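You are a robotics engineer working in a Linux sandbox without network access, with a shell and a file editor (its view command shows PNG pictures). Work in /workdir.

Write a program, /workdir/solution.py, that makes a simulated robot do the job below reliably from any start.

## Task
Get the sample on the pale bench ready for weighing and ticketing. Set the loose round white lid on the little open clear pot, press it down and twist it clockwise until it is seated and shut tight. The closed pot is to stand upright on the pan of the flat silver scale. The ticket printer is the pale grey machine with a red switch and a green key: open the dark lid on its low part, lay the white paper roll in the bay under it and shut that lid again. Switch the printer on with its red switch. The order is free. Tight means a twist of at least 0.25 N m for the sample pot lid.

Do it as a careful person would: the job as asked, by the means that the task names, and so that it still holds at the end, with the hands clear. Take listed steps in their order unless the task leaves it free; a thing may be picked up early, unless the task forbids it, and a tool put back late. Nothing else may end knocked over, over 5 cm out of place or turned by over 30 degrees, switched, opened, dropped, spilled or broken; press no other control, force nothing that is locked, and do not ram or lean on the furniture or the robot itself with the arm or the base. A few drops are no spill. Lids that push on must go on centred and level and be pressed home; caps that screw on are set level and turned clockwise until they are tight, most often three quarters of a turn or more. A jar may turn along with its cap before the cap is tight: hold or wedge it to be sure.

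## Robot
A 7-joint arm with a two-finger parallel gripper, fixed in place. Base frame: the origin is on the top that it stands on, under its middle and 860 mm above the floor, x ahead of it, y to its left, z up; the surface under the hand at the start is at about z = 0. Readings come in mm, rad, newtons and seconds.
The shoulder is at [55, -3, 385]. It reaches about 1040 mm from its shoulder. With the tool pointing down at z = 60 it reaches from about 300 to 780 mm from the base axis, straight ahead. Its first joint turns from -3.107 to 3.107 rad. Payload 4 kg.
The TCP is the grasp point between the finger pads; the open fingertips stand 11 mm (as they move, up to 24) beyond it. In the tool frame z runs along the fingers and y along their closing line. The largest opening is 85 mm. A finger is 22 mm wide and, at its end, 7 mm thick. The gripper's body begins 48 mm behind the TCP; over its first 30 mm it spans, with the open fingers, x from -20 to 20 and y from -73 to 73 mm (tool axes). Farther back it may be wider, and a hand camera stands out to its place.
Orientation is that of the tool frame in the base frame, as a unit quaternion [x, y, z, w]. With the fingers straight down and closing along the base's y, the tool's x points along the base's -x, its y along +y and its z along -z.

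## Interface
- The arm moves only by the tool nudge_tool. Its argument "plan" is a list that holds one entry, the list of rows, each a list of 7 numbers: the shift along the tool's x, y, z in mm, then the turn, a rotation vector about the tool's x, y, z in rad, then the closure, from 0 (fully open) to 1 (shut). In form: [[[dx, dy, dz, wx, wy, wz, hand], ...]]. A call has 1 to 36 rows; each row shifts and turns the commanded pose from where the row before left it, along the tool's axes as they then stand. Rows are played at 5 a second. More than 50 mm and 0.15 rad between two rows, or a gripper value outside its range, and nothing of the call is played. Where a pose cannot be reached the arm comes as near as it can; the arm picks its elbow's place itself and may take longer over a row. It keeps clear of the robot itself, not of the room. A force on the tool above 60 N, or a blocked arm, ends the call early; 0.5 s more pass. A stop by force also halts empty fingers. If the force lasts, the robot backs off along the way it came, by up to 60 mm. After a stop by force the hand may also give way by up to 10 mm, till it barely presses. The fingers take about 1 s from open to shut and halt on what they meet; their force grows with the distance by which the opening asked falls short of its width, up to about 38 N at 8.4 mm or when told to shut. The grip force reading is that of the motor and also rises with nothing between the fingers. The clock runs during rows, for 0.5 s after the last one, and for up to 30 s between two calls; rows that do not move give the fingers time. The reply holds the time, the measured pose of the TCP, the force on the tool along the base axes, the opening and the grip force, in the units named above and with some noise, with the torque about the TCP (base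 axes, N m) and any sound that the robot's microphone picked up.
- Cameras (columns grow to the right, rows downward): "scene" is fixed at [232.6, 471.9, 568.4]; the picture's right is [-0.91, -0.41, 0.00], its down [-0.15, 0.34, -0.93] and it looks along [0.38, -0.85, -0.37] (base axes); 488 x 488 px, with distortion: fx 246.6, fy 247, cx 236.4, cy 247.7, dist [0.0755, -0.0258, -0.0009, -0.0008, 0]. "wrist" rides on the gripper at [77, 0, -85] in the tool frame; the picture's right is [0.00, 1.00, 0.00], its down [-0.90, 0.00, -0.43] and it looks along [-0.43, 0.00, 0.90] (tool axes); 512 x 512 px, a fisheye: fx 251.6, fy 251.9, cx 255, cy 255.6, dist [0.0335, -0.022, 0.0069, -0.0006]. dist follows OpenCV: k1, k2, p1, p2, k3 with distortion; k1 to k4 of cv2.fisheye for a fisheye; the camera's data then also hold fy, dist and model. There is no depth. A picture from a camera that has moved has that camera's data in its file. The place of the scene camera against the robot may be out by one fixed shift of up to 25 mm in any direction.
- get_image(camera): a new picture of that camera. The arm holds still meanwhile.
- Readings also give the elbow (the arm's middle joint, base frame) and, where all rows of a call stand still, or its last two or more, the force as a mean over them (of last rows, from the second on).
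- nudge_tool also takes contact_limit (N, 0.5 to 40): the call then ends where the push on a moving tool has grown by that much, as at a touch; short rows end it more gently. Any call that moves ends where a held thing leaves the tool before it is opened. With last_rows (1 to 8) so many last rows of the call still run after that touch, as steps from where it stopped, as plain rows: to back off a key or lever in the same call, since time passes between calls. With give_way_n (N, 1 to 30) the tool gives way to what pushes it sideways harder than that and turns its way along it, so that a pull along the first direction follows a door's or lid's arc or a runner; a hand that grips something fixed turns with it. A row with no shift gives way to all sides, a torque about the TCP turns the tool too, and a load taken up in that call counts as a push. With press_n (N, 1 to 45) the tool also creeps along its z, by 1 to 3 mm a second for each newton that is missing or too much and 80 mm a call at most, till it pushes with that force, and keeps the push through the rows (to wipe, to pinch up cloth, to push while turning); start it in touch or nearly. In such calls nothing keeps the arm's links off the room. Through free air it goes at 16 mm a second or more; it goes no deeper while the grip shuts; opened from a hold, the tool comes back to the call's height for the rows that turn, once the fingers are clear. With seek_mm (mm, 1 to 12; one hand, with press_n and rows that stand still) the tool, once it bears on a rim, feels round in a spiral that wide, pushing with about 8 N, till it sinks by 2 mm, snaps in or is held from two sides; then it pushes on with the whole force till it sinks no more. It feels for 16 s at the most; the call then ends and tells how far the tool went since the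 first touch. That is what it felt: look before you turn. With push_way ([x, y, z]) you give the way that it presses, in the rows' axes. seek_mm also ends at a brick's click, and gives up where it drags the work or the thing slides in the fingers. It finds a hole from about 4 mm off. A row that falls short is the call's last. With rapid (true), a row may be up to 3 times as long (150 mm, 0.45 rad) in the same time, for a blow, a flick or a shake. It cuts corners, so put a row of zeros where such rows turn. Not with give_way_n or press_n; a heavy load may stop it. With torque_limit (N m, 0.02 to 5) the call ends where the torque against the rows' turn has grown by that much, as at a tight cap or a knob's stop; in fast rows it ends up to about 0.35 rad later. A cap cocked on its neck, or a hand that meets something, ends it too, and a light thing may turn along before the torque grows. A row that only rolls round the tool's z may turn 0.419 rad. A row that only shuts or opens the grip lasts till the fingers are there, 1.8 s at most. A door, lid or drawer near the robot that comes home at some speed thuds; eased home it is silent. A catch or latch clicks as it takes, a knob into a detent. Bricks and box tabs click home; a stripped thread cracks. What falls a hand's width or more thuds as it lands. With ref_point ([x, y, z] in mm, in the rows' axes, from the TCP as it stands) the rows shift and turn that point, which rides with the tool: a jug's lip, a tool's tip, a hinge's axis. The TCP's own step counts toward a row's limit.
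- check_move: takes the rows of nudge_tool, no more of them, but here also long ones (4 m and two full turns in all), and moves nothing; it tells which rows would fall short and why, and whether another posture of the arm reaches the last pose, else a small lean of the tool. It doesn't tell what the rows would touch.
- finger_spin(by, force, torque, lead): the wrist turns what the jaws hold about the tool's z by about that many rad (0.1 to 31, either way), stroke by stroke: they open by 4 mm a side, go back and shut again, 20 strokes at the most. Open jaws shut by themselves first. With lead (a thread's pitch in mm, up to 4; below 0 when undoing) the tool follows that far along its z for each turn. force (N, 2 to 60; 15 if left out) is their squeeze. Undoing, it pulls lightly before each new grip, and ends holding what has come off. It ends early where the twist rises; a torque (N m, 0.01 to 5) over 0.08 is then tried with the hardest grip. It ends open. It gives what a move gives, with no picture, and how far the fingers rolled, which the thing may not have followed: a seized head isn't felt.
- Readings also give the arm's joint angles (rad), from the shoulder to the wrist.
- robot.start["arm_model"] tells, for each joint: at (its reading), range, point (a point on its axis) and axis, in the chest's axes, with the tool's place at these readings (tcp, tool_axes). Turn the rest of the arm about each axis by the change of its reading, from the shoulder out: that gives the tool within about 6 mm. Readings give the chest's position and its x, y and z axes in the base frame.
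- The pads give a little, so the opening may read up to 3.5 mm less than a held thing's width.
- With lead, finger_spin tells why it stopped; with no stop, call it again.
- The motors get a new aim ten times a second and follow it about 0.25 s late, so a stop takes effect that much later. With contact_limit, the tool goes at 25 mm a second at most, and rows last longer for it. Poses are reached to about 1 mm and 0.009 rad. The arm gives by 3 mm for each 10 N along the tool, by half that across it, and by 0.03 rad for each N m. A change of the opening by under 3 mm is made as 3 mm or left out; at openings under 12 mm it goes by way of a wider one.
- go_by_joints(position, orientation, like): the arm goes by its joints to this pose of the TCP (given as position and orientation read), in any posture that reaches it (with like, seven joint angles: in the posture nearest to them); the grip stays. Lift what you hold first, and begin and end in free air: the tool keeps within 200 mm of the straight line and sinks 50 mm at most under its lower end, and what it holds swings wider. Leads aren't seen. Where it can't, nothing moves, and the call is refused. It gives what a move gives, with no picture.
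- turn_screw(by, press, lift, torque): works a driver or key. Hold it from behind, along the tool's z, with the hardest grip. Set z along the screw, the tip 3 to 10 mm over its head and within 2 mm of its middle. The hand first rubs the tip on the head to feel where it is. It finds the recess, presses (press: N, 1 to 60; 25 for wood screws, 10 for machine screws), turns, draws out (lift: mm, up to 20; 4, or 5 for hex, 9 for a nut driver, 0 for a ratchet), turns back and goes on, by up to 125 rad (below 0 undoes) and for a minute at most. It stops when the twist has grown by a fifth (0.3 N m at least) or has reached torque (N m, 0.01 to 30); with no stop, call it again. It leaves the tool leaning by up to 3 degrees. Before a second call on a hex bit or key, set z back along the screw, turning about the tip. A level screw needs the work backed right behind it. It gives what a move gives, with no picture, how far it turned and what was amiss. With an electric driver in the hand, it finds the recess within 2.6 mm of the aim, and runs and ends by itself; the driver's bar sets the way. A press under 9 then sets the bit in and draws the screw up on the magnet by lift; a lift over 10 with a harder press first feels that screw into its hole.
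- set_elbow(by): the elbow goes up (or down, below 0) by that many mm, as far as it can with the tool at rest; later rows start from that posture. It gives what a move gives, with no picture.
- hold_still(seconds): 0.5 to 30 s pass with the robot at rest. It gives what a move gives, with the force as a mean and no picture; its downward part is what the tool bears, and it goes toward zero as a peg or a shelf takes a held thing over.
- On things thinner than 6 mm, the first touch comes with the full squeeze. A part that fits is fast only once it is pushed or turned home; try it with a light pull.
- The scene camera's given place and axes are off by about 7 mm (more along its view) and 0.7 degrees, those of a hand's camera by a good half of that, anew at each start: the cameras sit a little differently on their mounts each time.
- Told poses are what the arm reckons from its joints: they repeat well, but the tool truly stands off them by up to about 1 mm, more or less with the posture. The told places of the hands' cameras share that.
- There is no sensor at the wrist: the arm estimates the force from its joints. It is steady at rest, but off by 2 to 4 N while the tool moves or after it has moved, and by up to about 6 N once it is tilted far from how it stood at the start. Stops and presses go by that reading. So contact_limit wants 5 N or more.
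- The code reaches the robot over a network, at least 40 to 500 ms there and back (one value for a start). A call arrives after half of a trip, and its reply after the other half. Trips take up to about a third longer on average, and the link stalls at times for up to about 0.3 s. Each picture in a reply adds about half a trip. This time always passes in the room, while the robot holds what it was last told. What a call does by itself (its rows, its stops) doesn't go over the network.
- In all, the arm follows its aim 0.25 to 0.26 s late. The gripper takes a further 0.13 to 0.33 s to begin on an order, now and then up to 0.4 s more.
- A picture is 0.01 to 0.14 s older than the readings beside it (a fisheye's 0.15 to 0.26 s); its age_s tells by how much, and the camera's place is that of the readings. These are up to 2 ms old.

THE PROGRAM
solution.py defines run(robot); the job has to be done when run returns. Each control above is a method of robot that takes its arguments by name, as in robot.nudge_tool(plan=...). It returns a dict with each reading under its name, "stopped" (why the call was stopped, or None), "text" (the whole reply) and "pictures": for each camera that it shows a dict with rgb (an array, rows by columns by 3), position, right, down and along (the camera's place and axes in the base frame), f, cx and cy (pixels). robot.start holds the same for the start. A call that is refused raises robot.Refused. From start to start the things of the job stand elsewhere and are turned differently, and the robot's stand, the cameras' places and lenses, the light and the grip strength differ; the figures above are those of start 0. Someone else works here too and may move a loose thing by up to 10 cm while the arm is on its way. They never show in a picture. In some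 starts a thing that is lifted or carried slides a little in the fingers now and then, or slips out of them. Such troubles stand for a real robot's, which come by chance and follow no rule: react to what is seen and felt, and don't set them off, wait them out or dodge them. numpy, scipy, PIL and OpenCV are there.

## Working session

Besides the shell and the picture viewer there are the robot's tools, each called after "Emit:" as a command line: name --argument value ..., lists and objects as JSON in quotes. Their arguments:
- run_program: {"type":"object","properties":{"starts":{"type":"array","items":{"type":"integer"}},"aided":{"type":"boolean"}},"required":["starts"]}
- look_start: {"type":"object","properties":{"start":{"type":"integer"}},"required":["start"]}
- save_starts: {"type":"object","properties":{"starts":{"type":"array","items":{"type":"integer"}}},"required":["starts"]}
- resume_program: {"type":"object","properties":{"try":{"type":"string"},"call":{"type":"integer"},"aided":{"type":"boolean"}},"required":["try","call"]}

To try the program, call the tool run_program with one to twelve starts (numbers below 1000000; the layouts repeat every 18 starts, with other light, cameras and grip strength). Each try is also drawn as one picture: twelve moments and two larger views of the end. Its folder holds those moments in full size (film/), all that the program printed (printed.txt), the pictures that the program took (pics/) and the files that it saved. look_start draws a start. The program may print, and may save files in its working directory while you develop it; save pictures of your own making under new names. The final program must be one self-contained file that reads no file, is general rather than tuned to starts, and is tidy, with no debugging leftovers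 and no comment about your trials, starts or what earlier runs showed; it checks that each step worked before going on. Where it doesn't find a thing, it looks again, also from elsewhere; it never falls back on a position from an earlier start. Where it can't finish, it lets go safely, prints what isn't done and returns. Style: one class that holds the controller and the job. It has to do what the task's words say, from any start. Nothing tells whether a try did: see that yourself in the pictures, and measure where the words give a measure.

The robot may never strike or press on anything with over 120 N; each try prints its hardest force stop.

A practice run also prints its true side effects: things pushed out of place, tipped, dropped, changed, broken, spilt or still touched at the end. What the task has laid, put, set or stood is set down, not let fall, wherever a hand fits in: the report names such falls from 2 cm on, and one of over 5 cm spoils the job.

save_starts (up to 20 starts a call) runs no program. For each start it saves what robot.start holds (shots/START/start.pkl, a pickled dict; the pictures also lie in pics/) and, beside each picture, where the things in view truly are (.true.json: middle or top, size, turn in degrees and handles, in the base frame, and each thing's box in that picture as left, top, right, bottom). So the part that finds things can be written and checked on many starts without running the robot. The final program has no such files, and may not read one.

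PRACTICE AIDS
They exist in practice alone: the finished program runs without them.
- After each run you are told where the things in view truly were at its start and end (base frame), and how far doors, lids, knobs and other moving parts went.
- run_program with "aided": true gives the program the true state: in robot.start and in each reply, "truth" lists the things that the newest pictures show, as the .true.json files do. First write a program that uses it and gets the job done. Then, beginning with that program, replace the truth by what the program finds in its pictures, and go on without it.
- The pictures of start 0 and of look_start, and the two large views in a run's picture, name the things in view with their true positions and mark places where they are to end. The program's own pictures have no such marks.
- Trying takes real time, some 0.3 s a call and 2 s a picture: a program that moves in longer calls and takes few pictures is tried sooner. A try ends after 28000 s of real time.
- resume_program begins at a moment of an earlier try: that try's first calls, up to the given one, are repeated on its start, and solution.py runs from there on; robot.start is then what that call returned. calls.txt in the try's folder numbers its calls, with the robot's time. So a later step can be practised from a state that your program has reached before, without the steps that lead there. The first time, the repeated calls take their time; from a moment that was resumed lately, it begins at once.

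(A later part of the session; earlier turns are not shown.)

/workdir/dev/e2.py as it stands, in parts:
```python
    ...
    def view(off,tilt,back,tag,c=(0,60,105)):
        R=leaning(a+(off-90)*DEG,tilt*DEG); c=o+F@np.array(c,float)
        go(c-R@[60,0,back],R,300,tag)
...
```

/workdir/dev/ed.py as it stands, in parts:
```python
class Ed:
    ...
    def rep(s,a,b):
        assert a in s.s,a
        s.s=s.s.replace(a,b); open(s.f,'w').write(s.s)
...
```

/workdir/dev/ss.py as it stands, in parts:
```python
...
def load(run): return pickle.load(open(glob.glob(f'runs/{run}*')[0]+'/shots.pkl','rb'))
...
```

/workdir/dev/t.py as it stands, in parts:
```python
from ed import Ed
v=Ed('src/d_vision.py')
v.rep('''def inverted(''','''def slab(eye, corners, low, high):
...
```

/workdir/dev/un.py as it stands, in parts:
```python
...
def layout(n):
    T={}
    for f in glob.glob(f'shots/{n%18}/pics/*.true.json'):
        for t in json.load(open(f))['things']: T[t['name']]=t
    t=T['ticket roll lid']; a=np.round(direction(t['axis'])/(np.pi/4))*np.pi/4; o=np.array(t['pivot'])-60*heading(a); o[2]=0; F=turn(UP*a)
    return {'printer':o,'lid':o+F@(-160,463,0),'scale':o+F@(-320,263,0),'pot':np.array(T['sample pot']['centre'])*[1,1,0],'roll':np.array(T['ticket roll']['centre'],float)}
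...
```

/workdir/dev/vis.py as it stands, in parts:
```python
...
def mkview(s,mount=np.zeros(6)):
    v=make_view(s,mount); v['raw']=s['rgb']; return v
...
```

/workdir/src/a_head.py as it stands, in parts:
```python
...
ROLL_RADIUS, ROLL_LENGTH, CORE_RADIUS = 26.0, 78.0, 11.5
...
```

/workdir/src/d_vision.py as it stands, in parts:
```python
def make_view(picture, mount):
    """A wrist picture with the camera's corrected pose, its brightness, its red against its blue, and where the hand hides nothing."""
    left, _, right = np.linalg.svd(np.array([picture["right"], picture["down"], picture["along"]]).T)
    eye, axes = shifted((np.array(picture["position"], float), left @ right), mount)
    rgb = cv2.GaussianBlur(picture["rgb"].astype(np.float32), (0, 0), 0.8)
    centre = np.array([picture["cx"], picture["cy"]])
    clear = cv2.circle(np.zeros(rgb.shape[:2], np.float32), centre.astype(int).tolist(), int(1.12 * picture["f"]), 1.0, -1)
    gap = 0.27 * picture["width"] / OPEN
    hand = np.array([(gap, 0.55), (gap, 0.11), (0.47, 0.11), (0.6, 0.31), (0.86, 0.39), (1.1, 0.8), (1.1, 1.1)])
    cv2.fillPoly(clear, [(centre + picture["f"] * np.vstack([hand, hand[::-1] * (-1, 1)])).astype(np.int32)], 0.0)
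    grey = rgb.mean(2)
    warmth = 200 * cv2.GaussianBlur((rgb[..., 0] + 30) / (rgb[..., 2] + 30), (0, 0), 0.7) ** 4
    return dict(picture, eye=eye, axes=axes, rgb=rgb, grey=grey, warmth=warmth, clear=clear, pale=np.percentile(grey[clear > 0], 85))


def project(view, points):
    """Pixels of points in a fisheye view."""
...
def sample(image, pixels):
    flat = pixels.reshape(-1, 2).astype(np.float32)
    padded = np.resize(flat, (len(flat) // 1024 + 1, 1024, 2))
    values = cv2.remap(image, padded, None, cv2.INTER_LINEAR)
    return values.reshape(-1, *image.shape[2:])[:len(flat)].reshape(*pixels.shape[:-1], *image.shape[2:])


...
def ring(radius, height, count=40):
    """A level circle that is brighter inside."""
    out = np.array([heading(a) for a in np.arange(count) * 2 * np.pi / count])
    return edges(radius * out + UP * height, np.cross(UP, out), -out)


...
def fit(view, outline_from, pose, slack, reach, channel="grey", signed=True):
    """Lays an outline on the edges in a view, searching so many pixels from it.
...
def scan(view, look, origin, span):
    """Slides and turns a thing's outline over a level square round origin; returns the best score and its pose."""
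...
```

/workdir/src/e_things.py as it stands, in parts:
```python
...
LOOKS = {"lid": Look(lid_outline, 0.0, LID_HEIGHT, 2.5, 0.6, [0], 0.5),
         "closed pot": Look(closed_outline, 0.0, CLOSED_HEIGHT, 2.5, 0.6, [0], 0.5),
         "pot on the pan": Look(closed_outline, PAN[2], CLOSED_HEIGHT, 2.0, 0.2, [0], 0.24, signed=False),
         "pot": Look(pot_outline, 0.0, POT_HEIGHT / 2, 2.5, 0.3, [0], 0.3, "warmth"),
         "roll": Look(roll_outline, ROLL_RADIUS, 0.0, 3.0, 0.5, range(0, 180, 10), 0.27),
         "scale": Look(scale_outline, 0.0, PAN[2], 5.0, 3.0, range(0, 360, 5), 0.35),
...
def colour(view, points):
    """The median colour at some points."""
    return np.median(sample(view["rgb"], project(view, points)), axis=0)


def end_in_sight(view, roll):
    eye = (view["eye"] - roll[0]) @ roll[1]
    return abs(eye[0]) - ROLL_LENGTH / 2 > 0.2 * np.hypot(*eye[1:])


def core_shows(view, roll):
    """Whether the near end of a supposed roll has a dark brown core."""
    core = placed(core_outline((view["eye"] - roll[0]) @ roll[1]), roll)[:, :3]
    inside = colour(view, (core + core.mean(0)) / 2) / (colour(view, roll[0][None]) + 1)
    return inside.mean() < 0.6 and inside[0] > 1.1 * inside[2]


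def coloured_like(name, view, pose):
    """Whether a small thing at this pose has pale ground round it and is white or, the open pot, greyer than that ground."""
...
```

```bash
cd /workdir && sed -n 420,760p solution.py
```

```text
    rim = LID_RADIUS * np.array([heading(a) for a in np.arange(-40, 40, 0.5) * DEG])
    wall = sample(view["grey"], project(view, position + (rim + np.arange(-15, 30, 0.25)[:, None, None] * UP) @ axes.T))
    return wall - cv2.GaussianBlur(wall, (0, 0), 8)


def wall_rise(first, now):
    """How far the lid has plainly slid up the fingers between two pictures of its wall, and how alike they are."""
    _, likeness, _, (_, row) = cv2.minMaxLoc(cv2.matchTemplate(now, first[80:140, 20:-20], cv2.TM_CCOEFF_NORMED))
    rise = 0.25 * (80 - row)
    return (rise if abs(rise) > 3.5 else 0.0), likeness


def flap_angle(view, pose):
    """How many degrees the printer's lid stands open."""
    eye = (view["eye"] - pose[0]) @ pose[1]

    def contrast(degrees):
        pixels, normals = seen_edges(view, placed(flap_outline(eye, degrees), pose))
        gaps, heights = nearest_steps(view["grey"], pixels, normals, 1.5)
        return np.mean(np.minimum(heights, 0.2) * np.exp(-gaps ** 2 / 4) * sample(view["clear"], pixels))

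    return max(np.arange(-2.0, 110.0), key=contrast)


def find_printer(view, near):
    """The pose of the printer, its lid open or shut, at a given pose or else round about it; or None."""
    slack = (8, 8, 2, 0, 0, 0.05)
    for span in (0, 100):
        guesses = [shifted(near, np.array([x, y, 0, 0, 0, 0])) for x, y in product(range(-span, span + 1, 20), repeat=2)]
        guesses += [sighting.pose for sighting in sightings("printer", view, near[0], 280)]
        pose, _ = max((fit(view, front_outline, guess, slack, 10.0) for guess in guesses), key=lambda result: result[1])
        angle = flap_angle(view, pose)
        pose, support = fit(view, lambda eye: np.vstack([front_outline(eye), flap_outline(eye, angle)]), pose, slack, 4.0)
        if support > 0.65 and abs(pose[0][2]) < 6:
            return pose
    return None


def on_printer(pose, xs, ys, zs):
    return pose[0] + np.array(list(product(xs, ys, zs)), float) @ pose[1].T


def roll_in_bay(view, printer):
    """Whether the open bay, which is shaded when empty, holds something as bright as its rim."""
    rim = colour(view, on_printer(printer, range(-40, 41, 10), [115], [106])).mean()
    return max(colour(view, on_printer(printer, range(-20, 21, 5), [y], [80])).mean() for y in (45, 55, 65)) > 0.93 * rim


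def display_lit(view, printer):
    """Whether green letters show on the printer's display."""
    red, green, blue = sample(view["rgb"], project(view, on_printer(printer, range(90, 163, 2), [134.5], range(138, 167, 2)))).T
    return np.mean(green - (red + blue) / 2 > 30) > 0.1


class Job:
    def __init__(self, robot):
        self.robot = robot
        self.reading = robot.start
        model = robot.start["arm_model"]
        joints = np.array(model["point"]) + robot.start["chest position"]
        self.shoulder = np.array([joints[0, 0], joints[0, 1], joints[1, 2]])
        self.upper_arm = np.linalg.norm(joints[3] - joints[1])
        self.forearm = np.linalg.norm(joints[5] - joints[3])
        self.hand_length = np.linalg.norm(np.array(model["tcp"]) - model["point"][5])
        self.reach = (255.0, self.upper_arm + self.forearm - 10.0)
        self.opening = OPEN
        self.aim = None
        self.take(robot.start)
        self.mount = np.zeros(6)
        self.sweep = 1 if self.bearing(self.position) > 0 else -1
        self.survey_radii = cycle((470.0, 560.0, 380.0))
        self.places = {}
        self.held = None
        self.view = None
        self.loaded = False
        self.bay_tilt = 0.0

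    # ------------------------------------------------------------------ moving

    def take(self, reply):
        self.reading = reply
        self.position = np.array(reply["position"], float)
        self.axes = Rotation.from_quat(reply["orientation"]).as_matrix()
        self.width = reply["width"]
        return reply

    def wrist(self, position, axes):
        """The wrist's centre, from the shoulder."""
        return position - self.hand_length * axes[:, 2] - self.shoulder

    def bearing(self, position):
        return direction(position[:2] - self.shoulder[:2])

    def postures(self, position, axes):
        """The joint angles for a pose with the elbow straight up and the wrist folded either way, the usual way first."""
        wrist = self.wrist(position, axes)
        span = np.linalg.norm(wrist)
        bend = np.arccos(np.clip((span ** 2 - self.upper_arm ** 2 - self.forearm ** 2) / (2 * self.upper_arm * self.forearm), -1, 1))
        lift = np.arccos(wrist[2] / span) - np.arctan2(self.forearm * np.sin(bend), self.upper_arm + self.forearm * np.cos(bend))
        hand = (turn(UP * direction(wrist)) @ turn(AHEAD * (lift + bend))).T @ axes @ turn(UP * np.pi)
        roll, pitch = direction(hand[:, 2]), np.arccos(np.clip(hand[2, 2], -1, 1))
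        twist = direction((turn(UP * roll) @ turn(AHEAD * pitch)).T @ hand[:, 0])
        return [np.array([direction(wrist), lift, 0.0, bend, wrap(fold - roll), pitch * np.cos(fold), wrap(fold - twist)])
                for fold in ((0.0, np.pi) if abs(roll) < 2.2 else (np.pi, 0.0))]

    def reachable(self, position, axes, margin=0.0):
        joints = self.postures(position, axes)[0]
        span = np.linalg.norm(self.wrist(position, axes))
        return self.reach[0] + margin <= span <= self.reach[1] - margin and abs(joints[5]) < 1.95 and strain(joints) < 2.6

    def into_reach(self, position, axes):
        """The nearest position at this height that the wrist can serve."""
        wrist = self.wrist(position, axes)
        near, far = np.sqrt(np.maximum(np.square(self.reach) - wrist[2] ** 2, 150.0 ** 2))
        out = np.hypot(*wrist[:2])
        return position + heading(direction(wrist)) * (np.clip(out, near, far) - out)

    def play(self, rows, **limits):
        """Plays rows of shifts and turns at the present opening; returns why they stopped, if they did."""
        rows = [[*map(float, row), float(1 - self.opening / OPEN)] for row in rows]
        for first in range(0, len(rows), 36):
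            reply = self.take(self.robot.nudge_tool(plan=[rows[first:first + 36]], **limits))
            if reply["stopped"]:
                break
        if reply["stopped"] or "press_n" in limits:
            self.aim = None
        if self.held and (self.width < self.held["width"] - 2 or "left the tool" in (reply["stopped"] or "")):
            name = self.held["name"]
            if self.width < self.held["width"] - 1.5:
                self.note_held_place()
                self.held = None
            raise RuntimeError(f"the {name} slipped out of the fingers")
        return reply["stopped"]

    def follow(self, poses, step=35.0, **limits):
        """Moves in straight lines through the poses; returns why it stopped, if it did."""
        position, axes = self.aim or (self.position, self.axes)
        rows = []
        for goal, goal_axes in poses:
            spin = Rotation.from_matrix(axes.T @ goal_axes).as_rotvec()
            count = max(1, int(np.ceil(max(np.linalg.norm(goal - position) / step, np.linalg.norm(spin) / 0.14))))
            for i in range(count):
                rows.append([*(axes @ turn(spin * i / count)).T @ (goal - position) / count, *spin / count])
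            position, axes = goal, goal_axes
        self.aim = (position, axes)
        return self.play(rows, **limits)

    def off_aim(self, position, axes):
        """The distance from a pose, with a turn counted at 150 mm from its axis."""
        spin = Rotation.from_matrix(self.axes.T @ axes).magnitude()
        return max(np.linalg.norm(self.position - position), 150 * spin)

    def move(self, position, axes=None, step=35.0, within=2.0):
        """A straight move through free air, corrected by the readings."""
        axes = (self.aim or (None, self.axes))[1] if axes is None else axes
        for _ in range(3):
            stopped = self.follow([(position, axes)], step)
            if not stopped and self.off_aim(position, axes) < within:
                break
            self.aim = None
        return self.off_aim(position, axes) < 4.0

    def swing(self, position, axes, step=45.0):
        """Moves round the robot to a pose, turning the wrist the way that avoids its stop."""
        def polar(p, r, twist_now):
            yaw, lean = yaw_and_lean(r)
            wrist_bearing = direction(self.wrist(p, r)) + twist_now
            offset = p - self.shoulder
            return np.array([direction(offset), np.hypot(*offset[:2]), p[2], wrist_bearing + wrap(yaw - wrist_bearing), *lean])

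        roll, pitch, twist = self.reading["joint angles"][4:]
        start = polar(*(self.aim or (self.position, self.axes)), twist + roll * np.cos(pitch))
        end = polar(position, axes, 0.0)
        change = np.abs(end - start)
        count = int(max(np.hypot(change[0] * max(start[1], end[1]), np.hypot(*change[1:3])) / step,
                        np.linalg.norm(change[3:]) / 0.13)) + 1
        poses = []
        for s in np.linspace(start, end, count + 1)[1:-1]:
            between = tool_axes(s[3], s[4:])
            point = self.shoulder * [1, 1, 0] + s[1] * heading(s[0]) + s[2] * UP
            poses.append((self.into_reach(point, between), between))
        return self.follow(poses + [(position, axes)], step=48.0)

    def straighten(self, position, axes):
        """Brings the arm back to a plain posture at this pose if its elbow has drifted or its wrist is near a stop."""
        line = unit(self.wrist(self.position, self.axes))
        elbow = np.array(self.reading["elbow"]) - self.shoulder
        elbow -= line * (elbow @ line)
        if np.linalg.norm(elbow) > 60 and unit(elbow) @ unit(UP - line * line[2]) < np.cos(25 * DEG):
            self.take(self.robot.set_elbow(by=400))
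            self.aim = None
        usual, other = self.postures(position, axes)
        serving = [usual, other] if strain(other) < 2.6 else [usual]
        if all(np.abs(self.reading["joint angles"] - joints).max() > 1.2 for joints in serving):
            lift = UP * max(0.0, (OVER_BENCH if self.held else OVER_PRINTER + 50) - min(position[2], self.position[2]))
            self.follow([(self.into_reach(self.position + lift, self.axes), self.axes)])
            position = self.into_reach(position + lift, axes)
            with suppress(self.robot.Refused):
                self.take(self.robot.go_by_joints(position=position.tolist(), like=self.postures(position, axes)[0].tolist(),
                                                  orientation=Rotation.from_matrix(axes).as_quat().tolist()))
            self.aim = None

    def travel(self, position, axes, height):
        """Goes to a pose by way of a clear height."""
        if self.position[2] < height - 5:
            self.follow([(self.into_reach(self.position + UP * (height - self.position[2]), self.axes), self.axes)])
        self.straighten(self.position, self.axes)
        above = self.into_reach(position + UP * max(0.0, height - position[2]), axes)
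        self.swing(above, axes)
        self.straighten(above, axes)
        check(self.move(position, axes), "the arm fell short of its goal")

    def grip(self, opening):
        self.opening = opening
        self.play([STILL] * 4)
        return self.width

    def touch(self, position, force=6.0, step=2.5):
        """Moves slowly toward a position; true if something was met on the way."""
        axes = (self.aim or (None, self.axes))[1]
        return bool(self.follow([(position, axes)], step, contact_limit=force))

    # ------------------------------------------------------------------ looking

    def look(self):
        self.play([STILL])
        picture = self.robot.get_image(camera="wrist")["pictures"]["wrist"]
        self.view = make_view(dict(picture, width=self.width), self.mount)
        return self.view

    def survey(self, *names):
        """Sweeps the camera over the whole bench, on another track each time, and notes where these things are."""
        side = self.sweep = -self.sweep
        radius, views = next(self.survey_radii), []
        for bearing in side * np.arange(-105, 71, 35) * DEG:
            self.travel(self.shoulder * [1, 1, 0] + radius * heading(bearing) + 340 * UP, leaning(bearing + side * np.pi / 2, 25 * DEG), 340)
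            views.append(self.look())
        for name in names:
            found = agreed_place(name, views)
            if found:
                self.places[name] = found

    def place_of(self, name):
        if name not in self.places:
            self.survey(name)
        check(name in self.places, f"the {name} was not found")
        return self.places[name]

    def calibrate(self):
        """Looks at the lid from several sides and works out how the camera really sits on its mount."""
        if not self.places:
            self.survey("printer", "scale", "roll", "lid", "pot")
        views, tops = [], []
        for twist, lean, offset in ((2.2, (0.0, 0.0), (50, 0, 110)), (1.0, (-0.2, 0.3), (90, 30, 220)), (0.0, (0.3, 0.0), (20, 20, 130)),
                                    (-1.0, (0.1, -0.35), (30, -30, 110)), (-2.2, (0.0, 0.0), (50, 0, 60))):
            top = self.place_of("lid")[0] + UP * LID_HEIGHT
            axes = turn(UP * self.bearing(top)) @ tool_axes(twist, lean)
            self.travel(self.into_reach(top - axes @ offset, axes), axes, OVER_BENCH)
            found = find("lid", self.look(), self.places["lid"], 10.0)
            if found:
                self.places["lid"] = (found[0] * [1, 1, 0], found[1])
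                views.append(self.view)
                tops.append(found[0] + UP * LID_HEIGHT)
        if not views:
            del self.places["lid"]
        check(len(views) >= 4, "the lid could not be made out from all sides")
        change, misfit = mount_error(views, tops)
        check(misfit < 2.5, "the views of the lid do not agree")
        self.mount += change

    def approach(self, name, grasp_of, offset=(40, 0, 95)):
        """Goes to just short of a thing and finds it anew from there; returns the tool's pose for it."""
        for _ in range(4):
            before = self.place_of(name)
            position, axes, _ = grasp_of(before)
            for farther in (0.0, 140.0):
                station = self.into_reach(position - axes @ (offset + UP * farther), axes)
                self.travel(station, axes, 0.0 if self.held else OVER_BENCH)
                found = find(name, self.look(), before)
                if found:
                    break
            if not found:
                del self.places[name]
                check(not self.held, f"the {name} is no longer where it was")
                continue
            self.places[name] = found
            if np.linalg.norm(found[0] - before[0]) < 25:
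                return grasp_of(found)
        raise RuntimeError(f"the {name} could not be made out from close by")

    # ------------------------------------------------------------------ handling

    def pick(self, name, grasp, width, squeeze=3.5, surplus=2.5):
        """Grips a thing, asking for an opening so much under its width; returns its pose in the tool's frame."""
        position, axes, self.opening = grasp
        check(self.move(position - axes[:, 2] * 60, axes), f"the arm fell short of the {name}")
        check(not self.touch(position, 8.0, 5.0), f"the fingers met something on the way to the {name}")
        check(-0.6 * min(squeeze, 5.0) < self.grip(width - squeeze) - width < surplus, f"the fingers missed the {name}")
        self.held = {"name": name, "width": self.width, "rest": (position, axes)}
        centre, own_axes = self.places[name]
        return (centre - position) @ axes * [1, 0, 1], axes.T @ own_axes

    def let_go(self, opening=OPEN):
        self.note_held_place()
        self.held = None
        self.grip(opening)

    def note_held_place(self):
        if self.held:
            centre, own_axes = self.places[self.held["name"]]
            self.places[self.held["name"]] = (np.array([*self.position[:2], centre[2]]), own_axes)

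    def set_down(self, position):
        """Lowers what is held until it rests, about at this position of the tool, and leaves it there."""
        self.move(position + UP * 8)
        check(self.touch(position - UP * 16, 6.0, 1.5), "nothing was felt under the thing being set down")
        self.let_go()
        self.move(self.position - self.axes[:, 2] * 70)

    def back_off(self):
        """After a setback, sets down what is held where there is room for it and takes the hand clear."""
        try:
            if self.over_printer():
                self.move(self.into_reach(self.position + UP * max(20.0, 175 - self.position[2]), self.axes), step=15.0)
                origin, frame = self.places["printer"]
                self.move(self.into_reach(origin + frame @ (0, 290, self.position[2]), self.axes))
            if self.held:
                position, axes = self.held["rest"]
                self.travel(self.into_reach(position + UP * 48, axes), axes, max(self.position[2], position[2] + 48))
                self.touch(position - UP * 16, 6.0, 3.0)
        except (RuntimeError, self.robot.Refused) as trouble:
            print(f"While backing off: {trouble}.")
        self.let_go(OPEN if self.width > 30 else self.opening)
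        if self.position[2] < OVER_BENCH:
            self.move(self.into_reach(self.position - self.axes[:, 2] * 70, self.axes))
        self.grip(OPEN)

    def over_printer(self):
        if "printer" not in self.places:
            return False
        origin, frame = self.places["printer"]
```

```bash
cd /workdir && sed -n 760,1083p solution.py
```

```text
        origin, frame = self.places["printer"]
        x, y, _ = (self.position - origin) @ frame
        return -100 < x < 220 and -70 < y < 175

    def hand_fits(self, position, axes, opening):
        """Whether the hand at this pose keeps off the bench and off the things that are known to stand beside it."""
        points = hand_points(opening) @ axes.T + position
        for name in BULK.keys() & self.places.keys():
            origin, frame = self.places[name]
            local = (points - origin) @ frame
            struck = any(np.all((local > np.subtract(low, 7)) & (local < np.add(high, 7)), axis=1).any() for low, high in BULK[name])
            if struck and np.hypot(*(position - origin)[:2]) > 20:
                return False
        return points[:, 2].min() > 2

    # ------------------------------------------------------------------ the printer

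    def fingertip_path(self, points, tip, attitudes, what):
        """Poses that lead a point of the hand through points of the printer's frame, at the first bearing and tilt that serves."""
        origin, frame = self.places["printer"]
        for (bearing, tilt), roll in product(attitudes, (0, 25, -25, 50, -50)):
            axes = frame @ leaning(bearing * DEG, tilt * DEG)
            path = [(origin + frame @ point - axes @ tip, axes @ turn(UP * roll * DEG)) for point in points]
            if all(self.reachable(*pose) for pose in path):
                return path
        raise RuntimeError(f"{what} is out of reach")

    def look_at_printer(self):
        """Finds the printer anew; returns how many degrees its lid stands open."""
        for bearing, distance in ((-65, 160), (-45, 200), (-90, 230)):
            self.place_of("printer")
            self.opening = OPEN
            attitudes = sorted(product(range(-130, -19, 5), range(15, 56, 5)), key=lambda p: abs(p[0] - bearing) + 2 * abs(p[1] - 40))
            self.travel(*self.fingertip_path([(10, 90, 105)], (50, 0, distance), attitudes, "the printer")[0], OVER_PRINTER)
            found = find_printer(self.look(), self.places["printer"])
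            if found:
                self.places["printer"] = found
                return flap_angle(self.view, found)
        self.survey("printer")
        raise RuntimeError("the printer could not be made out from close by")

    def open_printer(self):
        """Lifts the lid by its tab with the shut fingertips and pushes it over its hinge."""
        for _ in range(3):
            angle = self.look_at_printer()
            if angle > 98:
                return
            first = max(angle - 15, 0)
            under = [(6, 170, 97), (6, 138, 97), (6, 138, 120)] if angle < 25 else [round_hinge(6, 175, first), round_hinge(6, 120, first)]
            arc = [round_hinge(6, 120, a) for a in np.linspace(first + 15, 102, 7)]
            path = self.fingertip_path(under + arc + [(6, 60, 280)], (11, 0, 24), FROM_FRONT, "the printer's lid")
            self.opening = 0.0
            self.travel(*path[0], 0.0)
            self.follow(path[1:-1], 10.0)
            self.move(*path[-1])
        raise RuntimeError("the printer's lid does not open")

    def shut_printer(self, angle):
        """Reaches behind the lid from the side, draws it over and presses it home."""
        for _ in range(3):
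            behind = max(angle + 18, 25)
            arc = [round_hinge(-40, 100, a) for a in np.linspace(behind, 15, 8)]
            points = [round_hinge(-110, 100, behind)] + arc + [(-40, 98, 114), (-50, 110, 200)]
            path = self.fingertip_path(points, (0, 0, 24), FROM_SIDE, "the printer's lid")
            self.opening = 0.0
            self.travel(*path[0], OVER_PRINTER)
            self.follow(path[1:-2], 12.0)
            self.touch(path[-2][0], 6.0, 2.0)
            self.move(*path[-1])
            angle = self.look_at_printer()
            if angle < 2:
                return
        raise RuntimeError("the printer's lid does not shut")

    def bay_pose(self, tilt):
        """The tool's axes over the bay: camera away from the tall part, hand leaning clear of the open lid."""
        return self.places["printer"][1] @ turn(-ACROSS * (6 * DEG + tilt / 8)) @ turn(-AHEAD * tilt) @ tool_axes(np.pi)

    def roll_grasp(self, roll):
        """A shallow grip across the roll that will leave it about level in the bay; failing that, any grip on it."""
        origin, frame = self.places["printer"]
        tilts = [t for t in np.arange(0, 41, 2) * DEG if self.reachable(origin + frame @ (BAY + UP * 58), self.bay_pose(t), 3.0)]
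        check(tilts, "the printer's bay is out of reach")
        choices = []
        for flip in (0.0, np.pi):
            along = turn(UP * (direction(roll[1][:, 0]) + flip))
            for pitch in np.arange(-12, 41, 2) * DEG:
                tilt = min(tilts, key=lambda t: t + 0.9 * abs(t - pitch) + 10 * max(abs(t - pitch) - 13 * DEG, 0))
                depth = tip_length(2 * ROLL_RADIUS) + 11 * abs(np.tan(pitch)) - 7.5 / np.cos(pitch)
                for cant in np.arange(-26, 27, 2) * DEG if abs(tilt - pitch) < 15 * DEG else ():
                    axes = along @ turn(ACROSS * cant) @ turn(AHEAD * pitch) @ tool_axes(0.0)
                    cost = tilt + abs(tilt - pitch) + 3 * cant ** 2
                    choices.append((cost, tilt, roll[0] - axes[:, 2] * depth, axes, 64.0 if abs(cant) > 0.2 else 72.0))
            for cant in np.arange(-60, 61, 5) * DEG:
                choices.append((9 + abs(cant), None, roll[0], along @ turn(ACROSS * cant) @ tool_axes(np.pi / 2), OPEN))
            for slant, pitch in product(np.arange(-30, 31, 10) * DEG, np.arange(30, 66, 5) * DEG):
                choices.append((9 + pitch + 2 * abs(slant), None, roll[0] + along @ (-18, 0, 4), along @ leaning(slant, pitch), OPEN))
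        for _, self.bay_tilt, position, axes, opening in sorted(choices, key=lambda choice: choice[0]):
            if self.reachable(position, axes, 3.0) and self.hand_fits(position, axes, opening):
                return position, axes, opening
        raise RuntimeError("the hand cannot get at the roll")

    def bring_roll_out(self, grasp):
        """Takes an awkwardly lying roll to the free bench before the printer."""
        self.pick("roll", grasp, 2 * ROLL_RADIUS, 12.0, 29.0)
        origin, frame = self.places["printer"]
        spot = self.into_reach(self.into_reach(origin + frame @ (10, 330, grasp[0][2]), tool_axes(0.0)), grasp[1])
        self.move(grasp[0] + UP * 5)
        self.move(spot + UP * 6, step=25.0)
        self.set_down(spot)

    def roll_in_hand(self, gripped):
        """Checks by its core that the roll has not sagged since it was gripped; returns its pose in the tool's frame."""
        view, roll = self.look(), (self.position + self.axes @ gripped[0], self.axes @ gripped[1])
        if not end_in_sight(view, roll):
            return gripped
        seen, support = fit(view, core_outline, roll, (8, 3, 5, 0, 0, 0), 20.0)
        slide = (seen[0] - roll[0]) @ roll[1]
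        check(support > 0.5 and abs(slide[0]) < 15 and abs(slide[2]) < 6, "the roll has slid in the fingers")
        return shifted(gripped, [slide[0], 0, 0, 0, 0, 0])

    def lay_roll(self):
        """Carries the roll low to the printer's front, lifts it over the wall and lowers it into the bay."""
        grasp = self.approach("roll", self.roll_grasp)
        if self.bay_tilt is None:
            self.bring_roll_out(grasp)
            grasp = self.approach("roll", self.roll_grasp)
            check(self.bay_tilt is not None, "the roll still lies awkwardly")
        in_hand = self.pick("roll", grasp, 2 * ROLL_RADIUS, 12.0)
        origin, frame = self.places["printer"]
        over_bay = self.bay_pose(self.bay_tilt)

        def roll_at(*point):
            return origin + frame @ point - over_bay @ in_hand[0], over_bay

        self.move(self.into_reach(grasp[0] + UP * 44, grasp[1]))
        self.travel(self.into_reach(*roll_at(10, 310, 70)), over_bay, 0.0)
        self.held["rest"] = (self.position - UP * (70 - ROLL_RADIUS), over_bay)
        in_hand = self.roll_in_hand(in_hand)
        clear = 113 + ROLL_RADIUS + ROLL_LENGTH / 2 * abs((over_bay @ in_hand[1])[2, 0])
        bottom = roll_at(*BAY)[0] * [1, 1, 0] + UP * (90 + 16 * np.sin(self.bay_tilt))
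        over = roll_at(*BAY[:2], clear)
        self.follow([roll_at(BAY[0], 200, clear), roll_at(BAY[0], 80, clear), over, over, (bottom + UP * 28, over_bay)], 32.0)
        self.touch(bottom - UP * 4, 6.0, 3.0)
        check(self.position[2] < bottom[2] + 10, "the roll met the bay's rim")
        self.let_go(2 * ROLL_RADIUS + 3.5)
        self.move(self.position + UP * 100 + frame[:, 1] * 3, step=15.0)

    def load_printer(self):
        if not self.loaded:
            self.open_printer()
            if not roll_in_bay(self.view, self.places["printer"]):
                self.lay_roll()
        angle = self.look_at_printer()
        self.loaded = self.loaded or (angle > 98 and roll_in_bay(self.view, self.places["printer"]))
        check(self.loaded, "the roll does not lie in the open bay")
        if angle >= 2:
            self.shut_printer(angle)

    def switch_on(self):
        """Presses the upper end of the red rocker until the display lights."""
        for force in (6.0, 8.0, 10.0, None):
            self.look_at_printer()
            if display_lit(self.view, self.places["printer"]):
                return
            check(force, "the printer's display stays dark")
            points = [SWITCH + (-20, 50, 20), SWITCH + AHEAD * 12, SWITCH - AHEAD * 6]
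            path = self.fingertip_path(points, (11, 0, 24), FROM_FRONT, "the switch")
            self.opening = 0.0
            self.travel(*path[0], 0.0)
            self.move(*path[1], within=1.0)
            self.touch(path[2][0], force, 1.5)
            self.follow(path[1::-1])

    # ------------------------------------------------------------------ the pot

    def upright_grasp(self, pose, height, twists=(0.0, 0.8, -0.8, 1.6)):
        """Fingers down over a round thing and clear of its neighbours, leaning only as far as the arm's reach asks."""
        position = pose[0] + UP * height
        bearing = self.bearing(position)
        for lean in sorted(np.arange(-30, 41, 5) * DEG, key=abs):
            choices = [tool_axes(bearing + twist, lean * heading(bearing)) for twist in twists]
            choices = [axes for axes in choices if self.reachable(position, axes)]
            if choices:
                return position, max(choices, key=lambda axes: self.hand_fits(position, axes, 72.0)), 72.0
        raise RuntimeError("the place is out of reach")

    def shift_pot(self, name, toward, nearest, farthest):
        """If the pot stands outside these distances from the shoulder, brings it in between on its way toward a point."""
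        def beyond(position):
            distance = np.hypot(*(position - self.shoulder)[:2])
            return max(nearest - distance, distance - farthest)

        height, radius = (34.0, POT_RADIUS) if name == "pot" else (38.0, LID_RADIUS)
        if beyond(self.place_of(name)[0]) > 0:
            grasp = self.approach(name, lambda pose: self.upright_grasp(pose, height))
            way = (toward - grasp[0]) * [1, 1, 0]
            spots = [grasp[0] + unit(way) * d for d in np.arange(0, max(1, np.linalg.norm(way) - 90), 5)]
            self.pick(name, grasp, 2 * radius)
            self.move(grasp[0] + UP * 6)
            self.set_down(next((spot for spot in spots if beyond(spot) < -25), spots[-1]))

    def look_at_held_lid(self):
        return lid_wall(self.look(), self.position, self.axes)

    def seat_lid(self, in_hand, wall):
        """Lowers the held lid on to the pot, and a little to each side while it meets the rim; true if it went over the neck."""
        over_neck = POT_HEIGHT - 6.0
        _, axes, _ = self.approach("pot", lambda pose: self.upright_grasp(pose, over_neck + in_hand[0][2], [2.3]), (62, 0, 14))
        position, rise = self.places["pot"][0] + UP * over_neck - axes @ in_hand[0], 0.0
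        self.move(position + UP * 14, axes)
        for aside in [0.0] + [1.2 * heading(a * DEG) for a in (0, 120, 240, 60, 180, 300)]:
            self.move(position + aside + UP * (10 - rise), within=0.6)
            check(self.touch(position + aside - UP * 18, 6.0, 1.5), "the pot was not felt under the lid")
            rise, likeness = wall_rise(wall, self.look_at_held_lid())
            if likeness > 0.35 and self.position[2] + rise < position[2] + 3:
                return True
            check(likeness > 0.35 and abs(rise) < 9, "the lid has slid in the fingers")
        self.move(position + UP * 16)
        return False

    def screw_on_lid(self):
        """Sets the lid on the pot and turns it down under a light push."""
        grasp = self.approach("lid", lambda pose: self.upright_grasp(pose, tip_length(2 * LID_RADIUS) + 2.5, (2.3, 1.5, 0.7, 0.0)))
        in_hand = self.pick("lid", grasp, 2 * LID_RADIUS)
        wall = self.look_at_held_lid()
        self.move(grasp[0] + UP * (POT_HEIGHT + 8))
        check(any(self.seat_lid(in_hand, wall) for _ in range(2)), "the lid does not go over the pot's neck")
        self.grip(0.0)
        height = self.position[2]
        self.play([STILL] * 3 + [[0, 0, 0, 0, 0, 0.2]] * 24, press_n=22.0)
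        check(self.position[2] < height - 1.5, "the lid did not screw down")
        self.let_go(72.0)
        del self.places["lid"], self.places["pot"]
        self.places["closed pot"] = (self.position * [1, 1, 0], np.eye(3))
        self.move(self.position + UP * 50)

    def tighten_lid(self):
        """Twists the lid with the fingertips pressed on its top, which holds the pot fast on the bench.

        Shut fingertips would slip on the lid, and widely parted ones would splay under the push.
        """
        opening = 7.0
        position, axes, _ = self.approach("closed pot", lambda pose: self.upright_grasp(pose, CLOSED_HEIGHT + tip_length(opening), [1.2]))
        self.opening = opening
        self.move(position + UP * 25, axes)
        self.move(position + UP * 8, within=0.8)
        check(self.touch(position - UP * 4, 6.0, 1.5), "the lid was not felt")
        self.play([STILL] * 4 + [[0, 0, 0, 0, 0, 0.15]] * 8, press_n=45.0)
        seated = -5 < self.position[2] - position[2] < 2
        tight = seated and any(self.takes_twist() for _ in range(2))
        self.places["closed pot"] = (position * [1, 1, 0], np.eye(3))
        self.play([[0, 0, -15, 0, 0, 0]] * 3)
        self.move(self.places["closed pot"][0] + UP * OVER_BENCH)
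        check(tight, "the lid did not take the full twist")

    def takes_twist(self):
        """Turns on under a firmer push, lets the twist die away and turns again; true if it grows to that of a tight lid."""
        for _ in range(5):
            if self.reading["force"][2] < 51 and self.width < 15:
                self.play([[0, 0, 1.5, 0, 0, 0.08], [0, 0, 0, 0, 0, 0.08]])
        self.play([STILL] * 10)
        return self.reading["force"][2] > 40 and "torque" in (self.play([[0, 0, 0, 0, 0, 0.1]] * 3, torque_limit=TIGHT + 0.03) or "")

    def cap_pot(self):
        loose = {"lid", "pot"}
        if "closed pot" not in self.places and not loose <= self.places.keys():
            self.survey("closed pot", *loose - self.places.keys())
        if loose <= self.places.keys() or "closed pot" not in self.places:
            self.shift_pot("pot", self.place_of("lid")[0], *TWISTING_REACH)
            self.screw_on_lid()
        self.shift_pot("closed pot", self.shoulder, *PRESSING_REACH)
        self.tighten_lid()

    def look_at_scale(self, offset):
        """Finds the scale anew; returns the middle of its pan and the closed pot's pose on it, or None."""
        self.opening = OPEN
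        self.approach("scale", lambda pose: self.upright_grasp(pose, 0.0), offset)
        origin, frame = self.places["scale"]
        pan = origin + frame @ PAN
        return pan, next((sighting.pose for sighting in sightings("pot on the pan", self.view, pan, 130)), None)

    def weigh_pot(self):
        """Carries the closed pot low over the bench and stands it in the middle of the pan."""
        pan, standing = self.look_at_scale(SCALE_VIEWS[0])
        if standing:
            self.places["closed pot"] = standing
            grasp = self.upright_grasp(standing, 38.0)
        else:
            grasp = self.approach("closed pot", lambda pose: self.upright_grasp(pose, 38.0))
        self.pick("closed pot", grasp, 2 * LID_RADIUS)
        self.move(grasp[0] * [1, 1, 0] + UP * (PAN[2] + 50))
        self.move(pan + UP * 50, step=20.0)
        self.set_down(pan + UP * 38)
        for offset in SCALE_VIEWS:
            pan, standing = self.look_at_scale(offset)
            if standing and np.linalg.norm(standing[0] - pan) < 20:
                return
        raise RuntimeError("the closed pot does not stand in the middle of the pan")

    def attempt(self, step):
        """Runs a step, anew after each setback; true if it came through."""
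        for _ in range(6):
            try:
                step()
                return True
            except (RuntimeError, self.robot.Refused) as trouble:
                print(f"Setback: {trouble}.")
                self.back_off()
        return False

    def work(self):
        steps = {"the paper roll is not in the shut printer": self.load_printer,
                 "the printer is not switched on": self.switch_on,
                 "the pot is not shut tight": self.cap_pot,
                 "the closed pot is not on the scale": self.weigh_pot}
        self.attempt(self.calibrate)
        undone = [lack for lack, step in steps.items() if not self.attempt(step)]
        self.move(self.into_reach(self.position + UP * 120, self.axes))
        print("Not done: " + "; ".join(undone) + "." if undone else "The job is done.")


def run(robot):
    Job(robot).work()
```

```bash
cd /workdir && cat dev/t11.py dev/un.py dev/ends.py dev/ed.py; cat dev/final.sh; ls
```

```text
# survey test over saved runs, as taken and overexposed; argv: level(0=as taken) [old]
import sys
exec(open('dev/un.py').read())
if len(sys.argv)>2:
    s=open('dev/final_v2.py').read(); exec(s[:s.index('class Job')])
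from multiprocessing import Pool
cv2.setNumThreads(1)
level=float(sys.argv[1])
runs=[r for r in sorted(os.listdir('runs')) if r[:3] in('051','056')]
def one(r):
    n=int(r.split('start')[1]); L=layout(n)
    P=sorted(glob.glob(f'runs/{r}/pics/*_wrist.png'))[1:7]; I=[cv2.imread(p)[...,::-1] for p in P]
    top=np.sort([np.percentile(im[30:280,100:410].mean(2),85) for im in I])[-2]
    g=max(1,level/top) if n not in(218,203) else 1
    V=[]
    for p,im in zip(P,I):
        j=json.load(open(p[:-4]+'.json')); j['rgb']=np.clip(im*float(g),0,255).astype(np.uint8); j['width']=85.; V.append(mkview(j))
    out={}
    for name in('lid','pot','roll','scale','printer'):
        f=agreed_place(name,V); out[name]='miss' if f is None else 'ok' if np.linalg.norm(f[0]-L[name])<35 else 'FALSE'
    return n,out
with Pool(2) as p: R=p.map(one,runs)
for name in R[0][1]:
    print(name,{k:[n for n,o in R if o[name]==k] for k in('miss','FALSE')})
exec(open('dev/vis.py').read())
import json,os
def views_of(r,width=85.0,ids=None):
    V=[]
    for p in sorted(glob.glob(f'runs/{r}/pics/*_wrist.png'))[1:]:
        n=int(os.path.basename(p)[:3])
        if ids is not None and n not in ids: continue
        j=json.load(open(p[:-4]+'.json')); j['rgb']=cv2.imread(p)[...,::-1].copy(); j['width']=width; j['id']=n
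        V.append(mkview(j))
    return V
def layout(n):
    T={}
    for f in glob.glob(f'shots/{n%18}/pics/*.true.json'):
        for t in json.load(open(f))['things']: T[t['name']]=t
    t=T['ticket roll lid']; a=np.round(direction(t['axis'])/(np.pi/4))*np.pi/4; o=np.array(t['pivot'])-60*heading(a); o[2]=0; F=turn(UP*a)
    return {'printer':o,'lid':o+F@(-160,463,0),'scale':o+F@(-320,263,0),'pot':np.array(T['sample pot']['centre'])*[1,1,0],'roll':np.array(T['ticket roll']['centre'],float)}
def diag(name,view,p,yaw=None):
    look=LOOKS[name]; score,pose=scan(view,look,np.array([p[0],p[1],look.rest]),30)
    if pose is None: return 'none'
    ground = sample(view["rgb"], project(view, pose[0] * [1, 1, 0] + ring(60.0, 0.0)[:, :3]))
    own = colour(view, pose[0] + ring(12.0, ROLL_RADIUS if name == "roll" else look.height)[:, :3])
    reach = max(2.5, 2 * look.cell * view["f"] / np.linalg.norm(pose[0] - view["eye"]))
    q,sup=fit(view, look.outline, pose, (6, 6, 0, 0, 0, 0.1 * (len(look.yaws) > 1)), reach, look.channel, look.signed)
    return f"score {score:.2f} sup {sup:.2f} col {coloured_like(name,view,pose)} own {own.round()} ground {np.median(ground,0).round()} pale {view['pale']:.0f} err {(q[0]-p)[:2].round()}"+(f" core {end_in_sight(view,q)} {core_shows(view,q)}" if name=='roll' else '')
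import sys,glob,json,cv2,numpy as np
# per try: the look after laying the roll, the last look at the printer, the last look at the scale
tiles=[]
for r in sorted(sum((glob.glob('runs/'+a+'*') for a in sys.argv[1:]),[])):
    P=sorted(glob.glob(r+'/pics/*_wrist.png')); J=[json.load(open(p[:-4]+'.json')) for p in P]
    pos=np.array([j['position'] for j in J]); al=np.array([j['along'] for j in J])
    # the printer station is the camera place that recurs most
    d=np.linalg.norm(pos[:,None]-pos[None],axis=2)<14; k=d.sum(1).argmax(); I=np.flatnonzero(d[k])
    ims=[cv2.imread(P[i]) for i in (I[-4],I[-1],len(P)-1)]
    t=np.hstack([cv2.resize(im[40:330,110:400],(190,190),interpolation=cv2.INTER_AREA) for im in ims])
    cv2.putText(t,r.split('start')[1],(2,14),0,0.55,(0,0,255),2); tiles.append(t)
if len(tiles)%2: tiles.append(tiles[0]*0)
cv2.imwrite('dev/s.png',np.vstack([np.hstack(tiles[i:i+2]) for i in range(0,len(tiles),2)]))
class Ed:
    def __init__(s,f): s.f=f; s.s=open(f).read()
    def rep(s,a,b):
        assert a in s.s,a
        s.s=s.s.replace(a,b); open(s.f,'w').write(s.s)
    def between(s,a,b,new):
        i=s.s.index(a); k=s.s.index(b,i+1) if b else len(s.s)
        s.s=s.s[:i]+new+s.s[k:]; open(s.f,'w').write(s.s)
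cd /workdir; cat src/[a-y]_*.py > solution.py; printf '\n\ndef run(robot):\n    Job(robot).work()\n' >> solution.py; python3 -m py_compile solution.py
__pycache__
dev
pics
runs
shots
solution.py
src
start0
```

```bash
cd /workdir && cat dev/vis.py; cat > dev/_e.py <<'E'
from ed import Ed
e=Ed('src/d_vision.py')
e.rep("""    grey = rgb.mean(2)
""","""    headroom = np.clip(256 - np.percentile(rgb[clear > 0], 85, axis=0), 1, 25) ** 2
    grey = rgb @ (headroom / headroom.sum()).astype(np.float32)
""")
E
PYTHONPATH=dev python3 dev/_e.py; grep -n "def coloured_like\|def agreed_place\|def sightings" src/*.py; time python3 dev/t11.py 262
```

```text
import sys,glob; sys.path.insert(0,'dev')
from ss import load; from sheet import sheet
for f in sorted(glob.glob('src/[a-l]_*.py')): exec(open(f).read())
np.set_printoptions(precision=2,suppress=True,linewidth=170)
def mkview(s,mount=np.zeros(6)):
    v=make_view(s,mount); v['raw']=s['rgb']; return v
def draw(view,outline,pose,im=None,z=3,col=(255,0,0)):
    if im is None: im=cv2.resize(view['raw'],None,fx=z,fy=z,interpolation=cv2.INTER_CUBIC)
    px,n=seen_edges(view,placed(outline,pose))
    for p,q in zip(px,n):
        p=(p+0.5)*z-0.5; cv2.circle(im,(int(round(p[0])),int(round(p[1]))),1,col,-1)
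    return im
def true_printer(s):
    t=s['truth']['ticket roll lid']; u=unit(t['axis']); a=direction(u); a=np.round(a/(np.pi/4))*np.pi/4 if abs(wrap(a,np.pi/4))<0.01 else a
    o=np.array(t['pivot'])-60*heading(a); o[2]=0
    return o,turn(UP*a)
def ortho(v,o,eu,ev,ur,vr,res=0.5,grid=20):
    u=np.arange(ur[0],ur[1],res); w=np.arange(vr[1],vr[0],-res)
    X=np.asarray(o)+u[None,:,None]*np.asarray(eu)+w[:,None,None]*np.asarray(ev)
    m=project(v,X).astype(np.float32)
    im=cv2.remap(v['raw'],m[...,0],m[...,1],cv2.INTER_CUBIC)
    if grid:
        for g in range(int(np.ceil(ur[0]/grid))*grid,int(ur[1]),grid):
            x=int(round((g-ur[0])/res)); im[::6,x]=(255,0,0); cv2.putText(im,str(g),(x-8,10),0,0.33,(0,255,255),1)
        for g in range(int(np.ceil((vr[0]+1)/grid))*grid,int(vr[1]),grid):
            y=int(round((vr[1]-g)/res)); im[y,::6]=(255,0,0); cv2.putText(im,str(g),(0,y+3),0,0.33,(0,255,255),1)
    return im
import pickle
MOUNT=pickle.load(open('dev/mounts.pkl','rb'))
def truth(s,name):
    if name=='printer': return true_printer(s)
    t=s['truth'][{'pot':'sample pot','lid':'sample pot lid','closed pot':'sample pot','roll':'ticket roll','scale':'check scale'}[name]]
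    c=np.array(t['centre'],float)
    if name=='roll': return c,turn(UP*t['yaw']*DEG)
    c[2]=round(c[2]-t['size'][2]/2)
    return c,turn(UP*(t['yaw']*DEG+np.pi)) if name=='scale' else np.eye(3)

def crop(v,p,name,half=70):
    look=LOOKS[name]; c=p[0]; px=project(v,c+UP*look.height); d=np.linalg.norm(v['eye']-c)
    h=half*250/d; M=np.float32([[h/100,0,px[0]-h],[0,h/100,px[1]-h]])
    im=cv2.warpAffine(v['raw'],M,(200,200),flags=cv2.INTER_CUBIC|cv2.WARP_INVERSE_MAP)
    for q in project(v,placed(look.outline((v['eye']-c)@p[1]),p)[::2,:3]):
        q=((q-px+h)*100/h).round().astype(int)
        if 0<=q.min() and q.max()<200: im[q[1],q[0]]=(255,0,0)
    return im
src/e_things.py:74:def coloured_like(name, view, pose):
src/e_things.py:84:def sightings(name, view, centre, span, height_slack=0.0):
src/e_things.py:105:def agreed_place(name, views):
lid {'miss': [201, 204, 210, 214, 219, 220, 221], 'FALSE': []}
pot {'miss': [201, 209, 210, 212, 214, 217], 'FALSE': [216, 218]}
roll {'miss': [217, 221], 'FALSE': [209]}
scale {'miss': [205], 'FALSE': []}
printer {'miss': [], 'FALSE': []}
real	3m20.669s
user	6m24.952s
sys	0m1.081s
```

```bash
cd /workdir && cat > dev/_t.py <<'E'
import glob,cv2,numpy as np,os
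seen={}
for r in sorted(os.listdir('runs')):
    if 'start' not in r: continue
    try: n=int(r.split('start')[1].split('_')[0])
    except: continue
    P=sorted(glob.glob(f'runs/{r}/pics/*_wrist.png'))[1:7]
    if len(P)<6 or n in seen: continue
    L=[np.percentile(cv2.imread(p)[30:280,100:410,::-1].reshape(-1,3),85,axis=0) for p in P]
    L=np.array(L); seen[n]=L[L.mean(1).argsort()[-2]]
for n,v in sorted(seen.items(),key=lambda x:-x[1].mean()): print(n,v.round(),end='; ')
E
python3 dev/_t.py
```

```text
218 [255. 255. 243.]; 203 [254. 255. 242.]; 24 [243. 241. 219.]; 212 [238. 231. 213.]; 104 [235. 228. 210.]; 219 [220. 227. 217.]; 202 [226. 226. 211.]; 36 [230. 225. 206.]; 26 [223. 223. 214.]; 27 [229. 223. 206.]; 37 [231. 224. 199.]; 211 [222. 221. 211.]; 222 [219. 223. 212.]; 23 [215. 223. 214.]; 25 [223. 223. 204.]; 14 [225. 220. 204.]; 204 [219. 221. 209.]; 50 [225. 222. 200.]; 6 [218. 217. 205.]; 207 [221. 216. 197.]; 103 [210. 213. 203.]; 35 [212. 212. 198.]; 200 [205. 213. 201.]; 19 [206. 212. 200.]; 102 [216. 210. 192.]; 209 [224. 208. 184.]; 49 [207. 210. 197.]; 21 [203. 209. 201.]; 220 [203. 209. 200.]; 30 [210. 208. 191.]; 10 [209. 207. 190.]; 205 [207. 204. 189.]; 44 [207. 204. 187.]; 213 [204. 203. 190.]; 101 [207. 203. 186.]; 223 [204. 204. 187.]; 47 [198. 203. 192.]; 206 [208. 202. 183.]; 216 [211. 201. 181.]; 33 [203. 203. 186.]; 9 [202. 200. 187.]; 107 [202. 200. 186.]; 0 [201. 201. 184.]; 221 [197. 199. 190.]; 208 [198. 198. 186.]; 215 [202. 196. 179.]; 105 [204. 195. 172.]; 22 [195. 194. 177.]; 214 [192. 192. 182.]; 41 [201. 193. 171.]; 20 [197. 188. 174.]; 108 [194. 183. 163.]; 39 [189. 184. 166.]; 52 [178. 184. 173.]; 217 [192. 181. 157.]; 201 [177. 174. 160.]; 106 [177. 173. 160.]; 13 [169. 174. 163.]; 12 [174. 173. 158.]; 28 [170. 172. 157.];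 210 [173. 170. 156.]; 
```

```bash
cd /workdir && cat > dev/t12.py <<'E'
# all sightings (weak ones too) in the first survey; saved for offline tuning of the choice
import sys,pickle
exec(open('dev/un.py').read())
from multiprocessing import Pool
cv2.setNumThreads(1)
level=float(sys.argv[1])
runs=[r for r in sorted(os.listdir('runs')) if r[:3] in('051','056')]
def raw(name,view):
    look=LOOKS[name]; span=1100; centre=view['eye']
    count=int(np.ceil(span/(look.tile*view["eye"][2]))); steps=(np.arange(count)-(count-1)/2)*span/count
    found=[scan(view,look,np.array([centre[0]+x,centre[1]+y,look.rest]),span/count) for x,y in product(steps,steps)]
    out=[]
    for score,pose in sorted(found,key=lambda i:-i[0])[:12]:
        if score<0.6*look.surety: break
        ground=sample(view["rgb"],project(view,pose[0]*[1,1,0]+ring(60.0,0.0)[:,:3]))
        own=colour(view,pose[0]+ring(12.0,ROLL_RADIUS if name=="roll" else look.height)[:,:3])
        reach=max(2.5,2*look.cell*view["f"]/np.linalg.norm(pose[0]-view["eye"]))
        q,sup=fit(view,look.outline,pose,(6,6,0,0,0,0.1*(len(look.yaws)>1)),reach,look.channel,look.signed)
        out.append(dict(score=score,sup=sup,p=q[0],own=own,ground=np.median(ground,0),g40=np.percentile(ground.mean(1),40)/view['pale'],
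                        col=coloured_like(name,view,pose),end=end_in_sight(view,q) if name=='roll' else None,core=core_shows(view,q) if name=='roll' else None))
    return out
def one(r):
    n=int(r.split('start')[1]); L=layout(n)
    P=sorted(glob.glob(f'runs/{r}/pics/*_wrist.png'))[1:7]; I=[cv2.imread(p)[...,::-1] for p in P]
    top=np.sort([np.percentile(im[30:280,100:410].mean(2),85) for im in I])[-2]
    g=max(1,level/top) if n not in(218,203) else 1
    V=[]
    for p,im in zip(P,I):
        j=json.load(open(p[:-4]+'.json')); j['rgb']=np.clip(im*float(g),0,255).astype(np.uint8); j['width']=85.; V.append(mkview(j))
    return n,L,{name:[dict(s,view=k) for k,v in enumerate(V) for s in raw(name,v)] for name in('lid','pot','roll')}
with Pool(2) as p: R=p.map(one,runs)
pickle.dump(R,open(f'dev/sight{int(level)}.pkl','wb'))
E
time python3 dev/t12.py 0; time python3 dev/t12.py 256
```

```text
real	2m7.459s
user	4m10.388s
sys	0m0.671s

real	1m55.286s
user	3m47.949s
sys	0m0.646s
```

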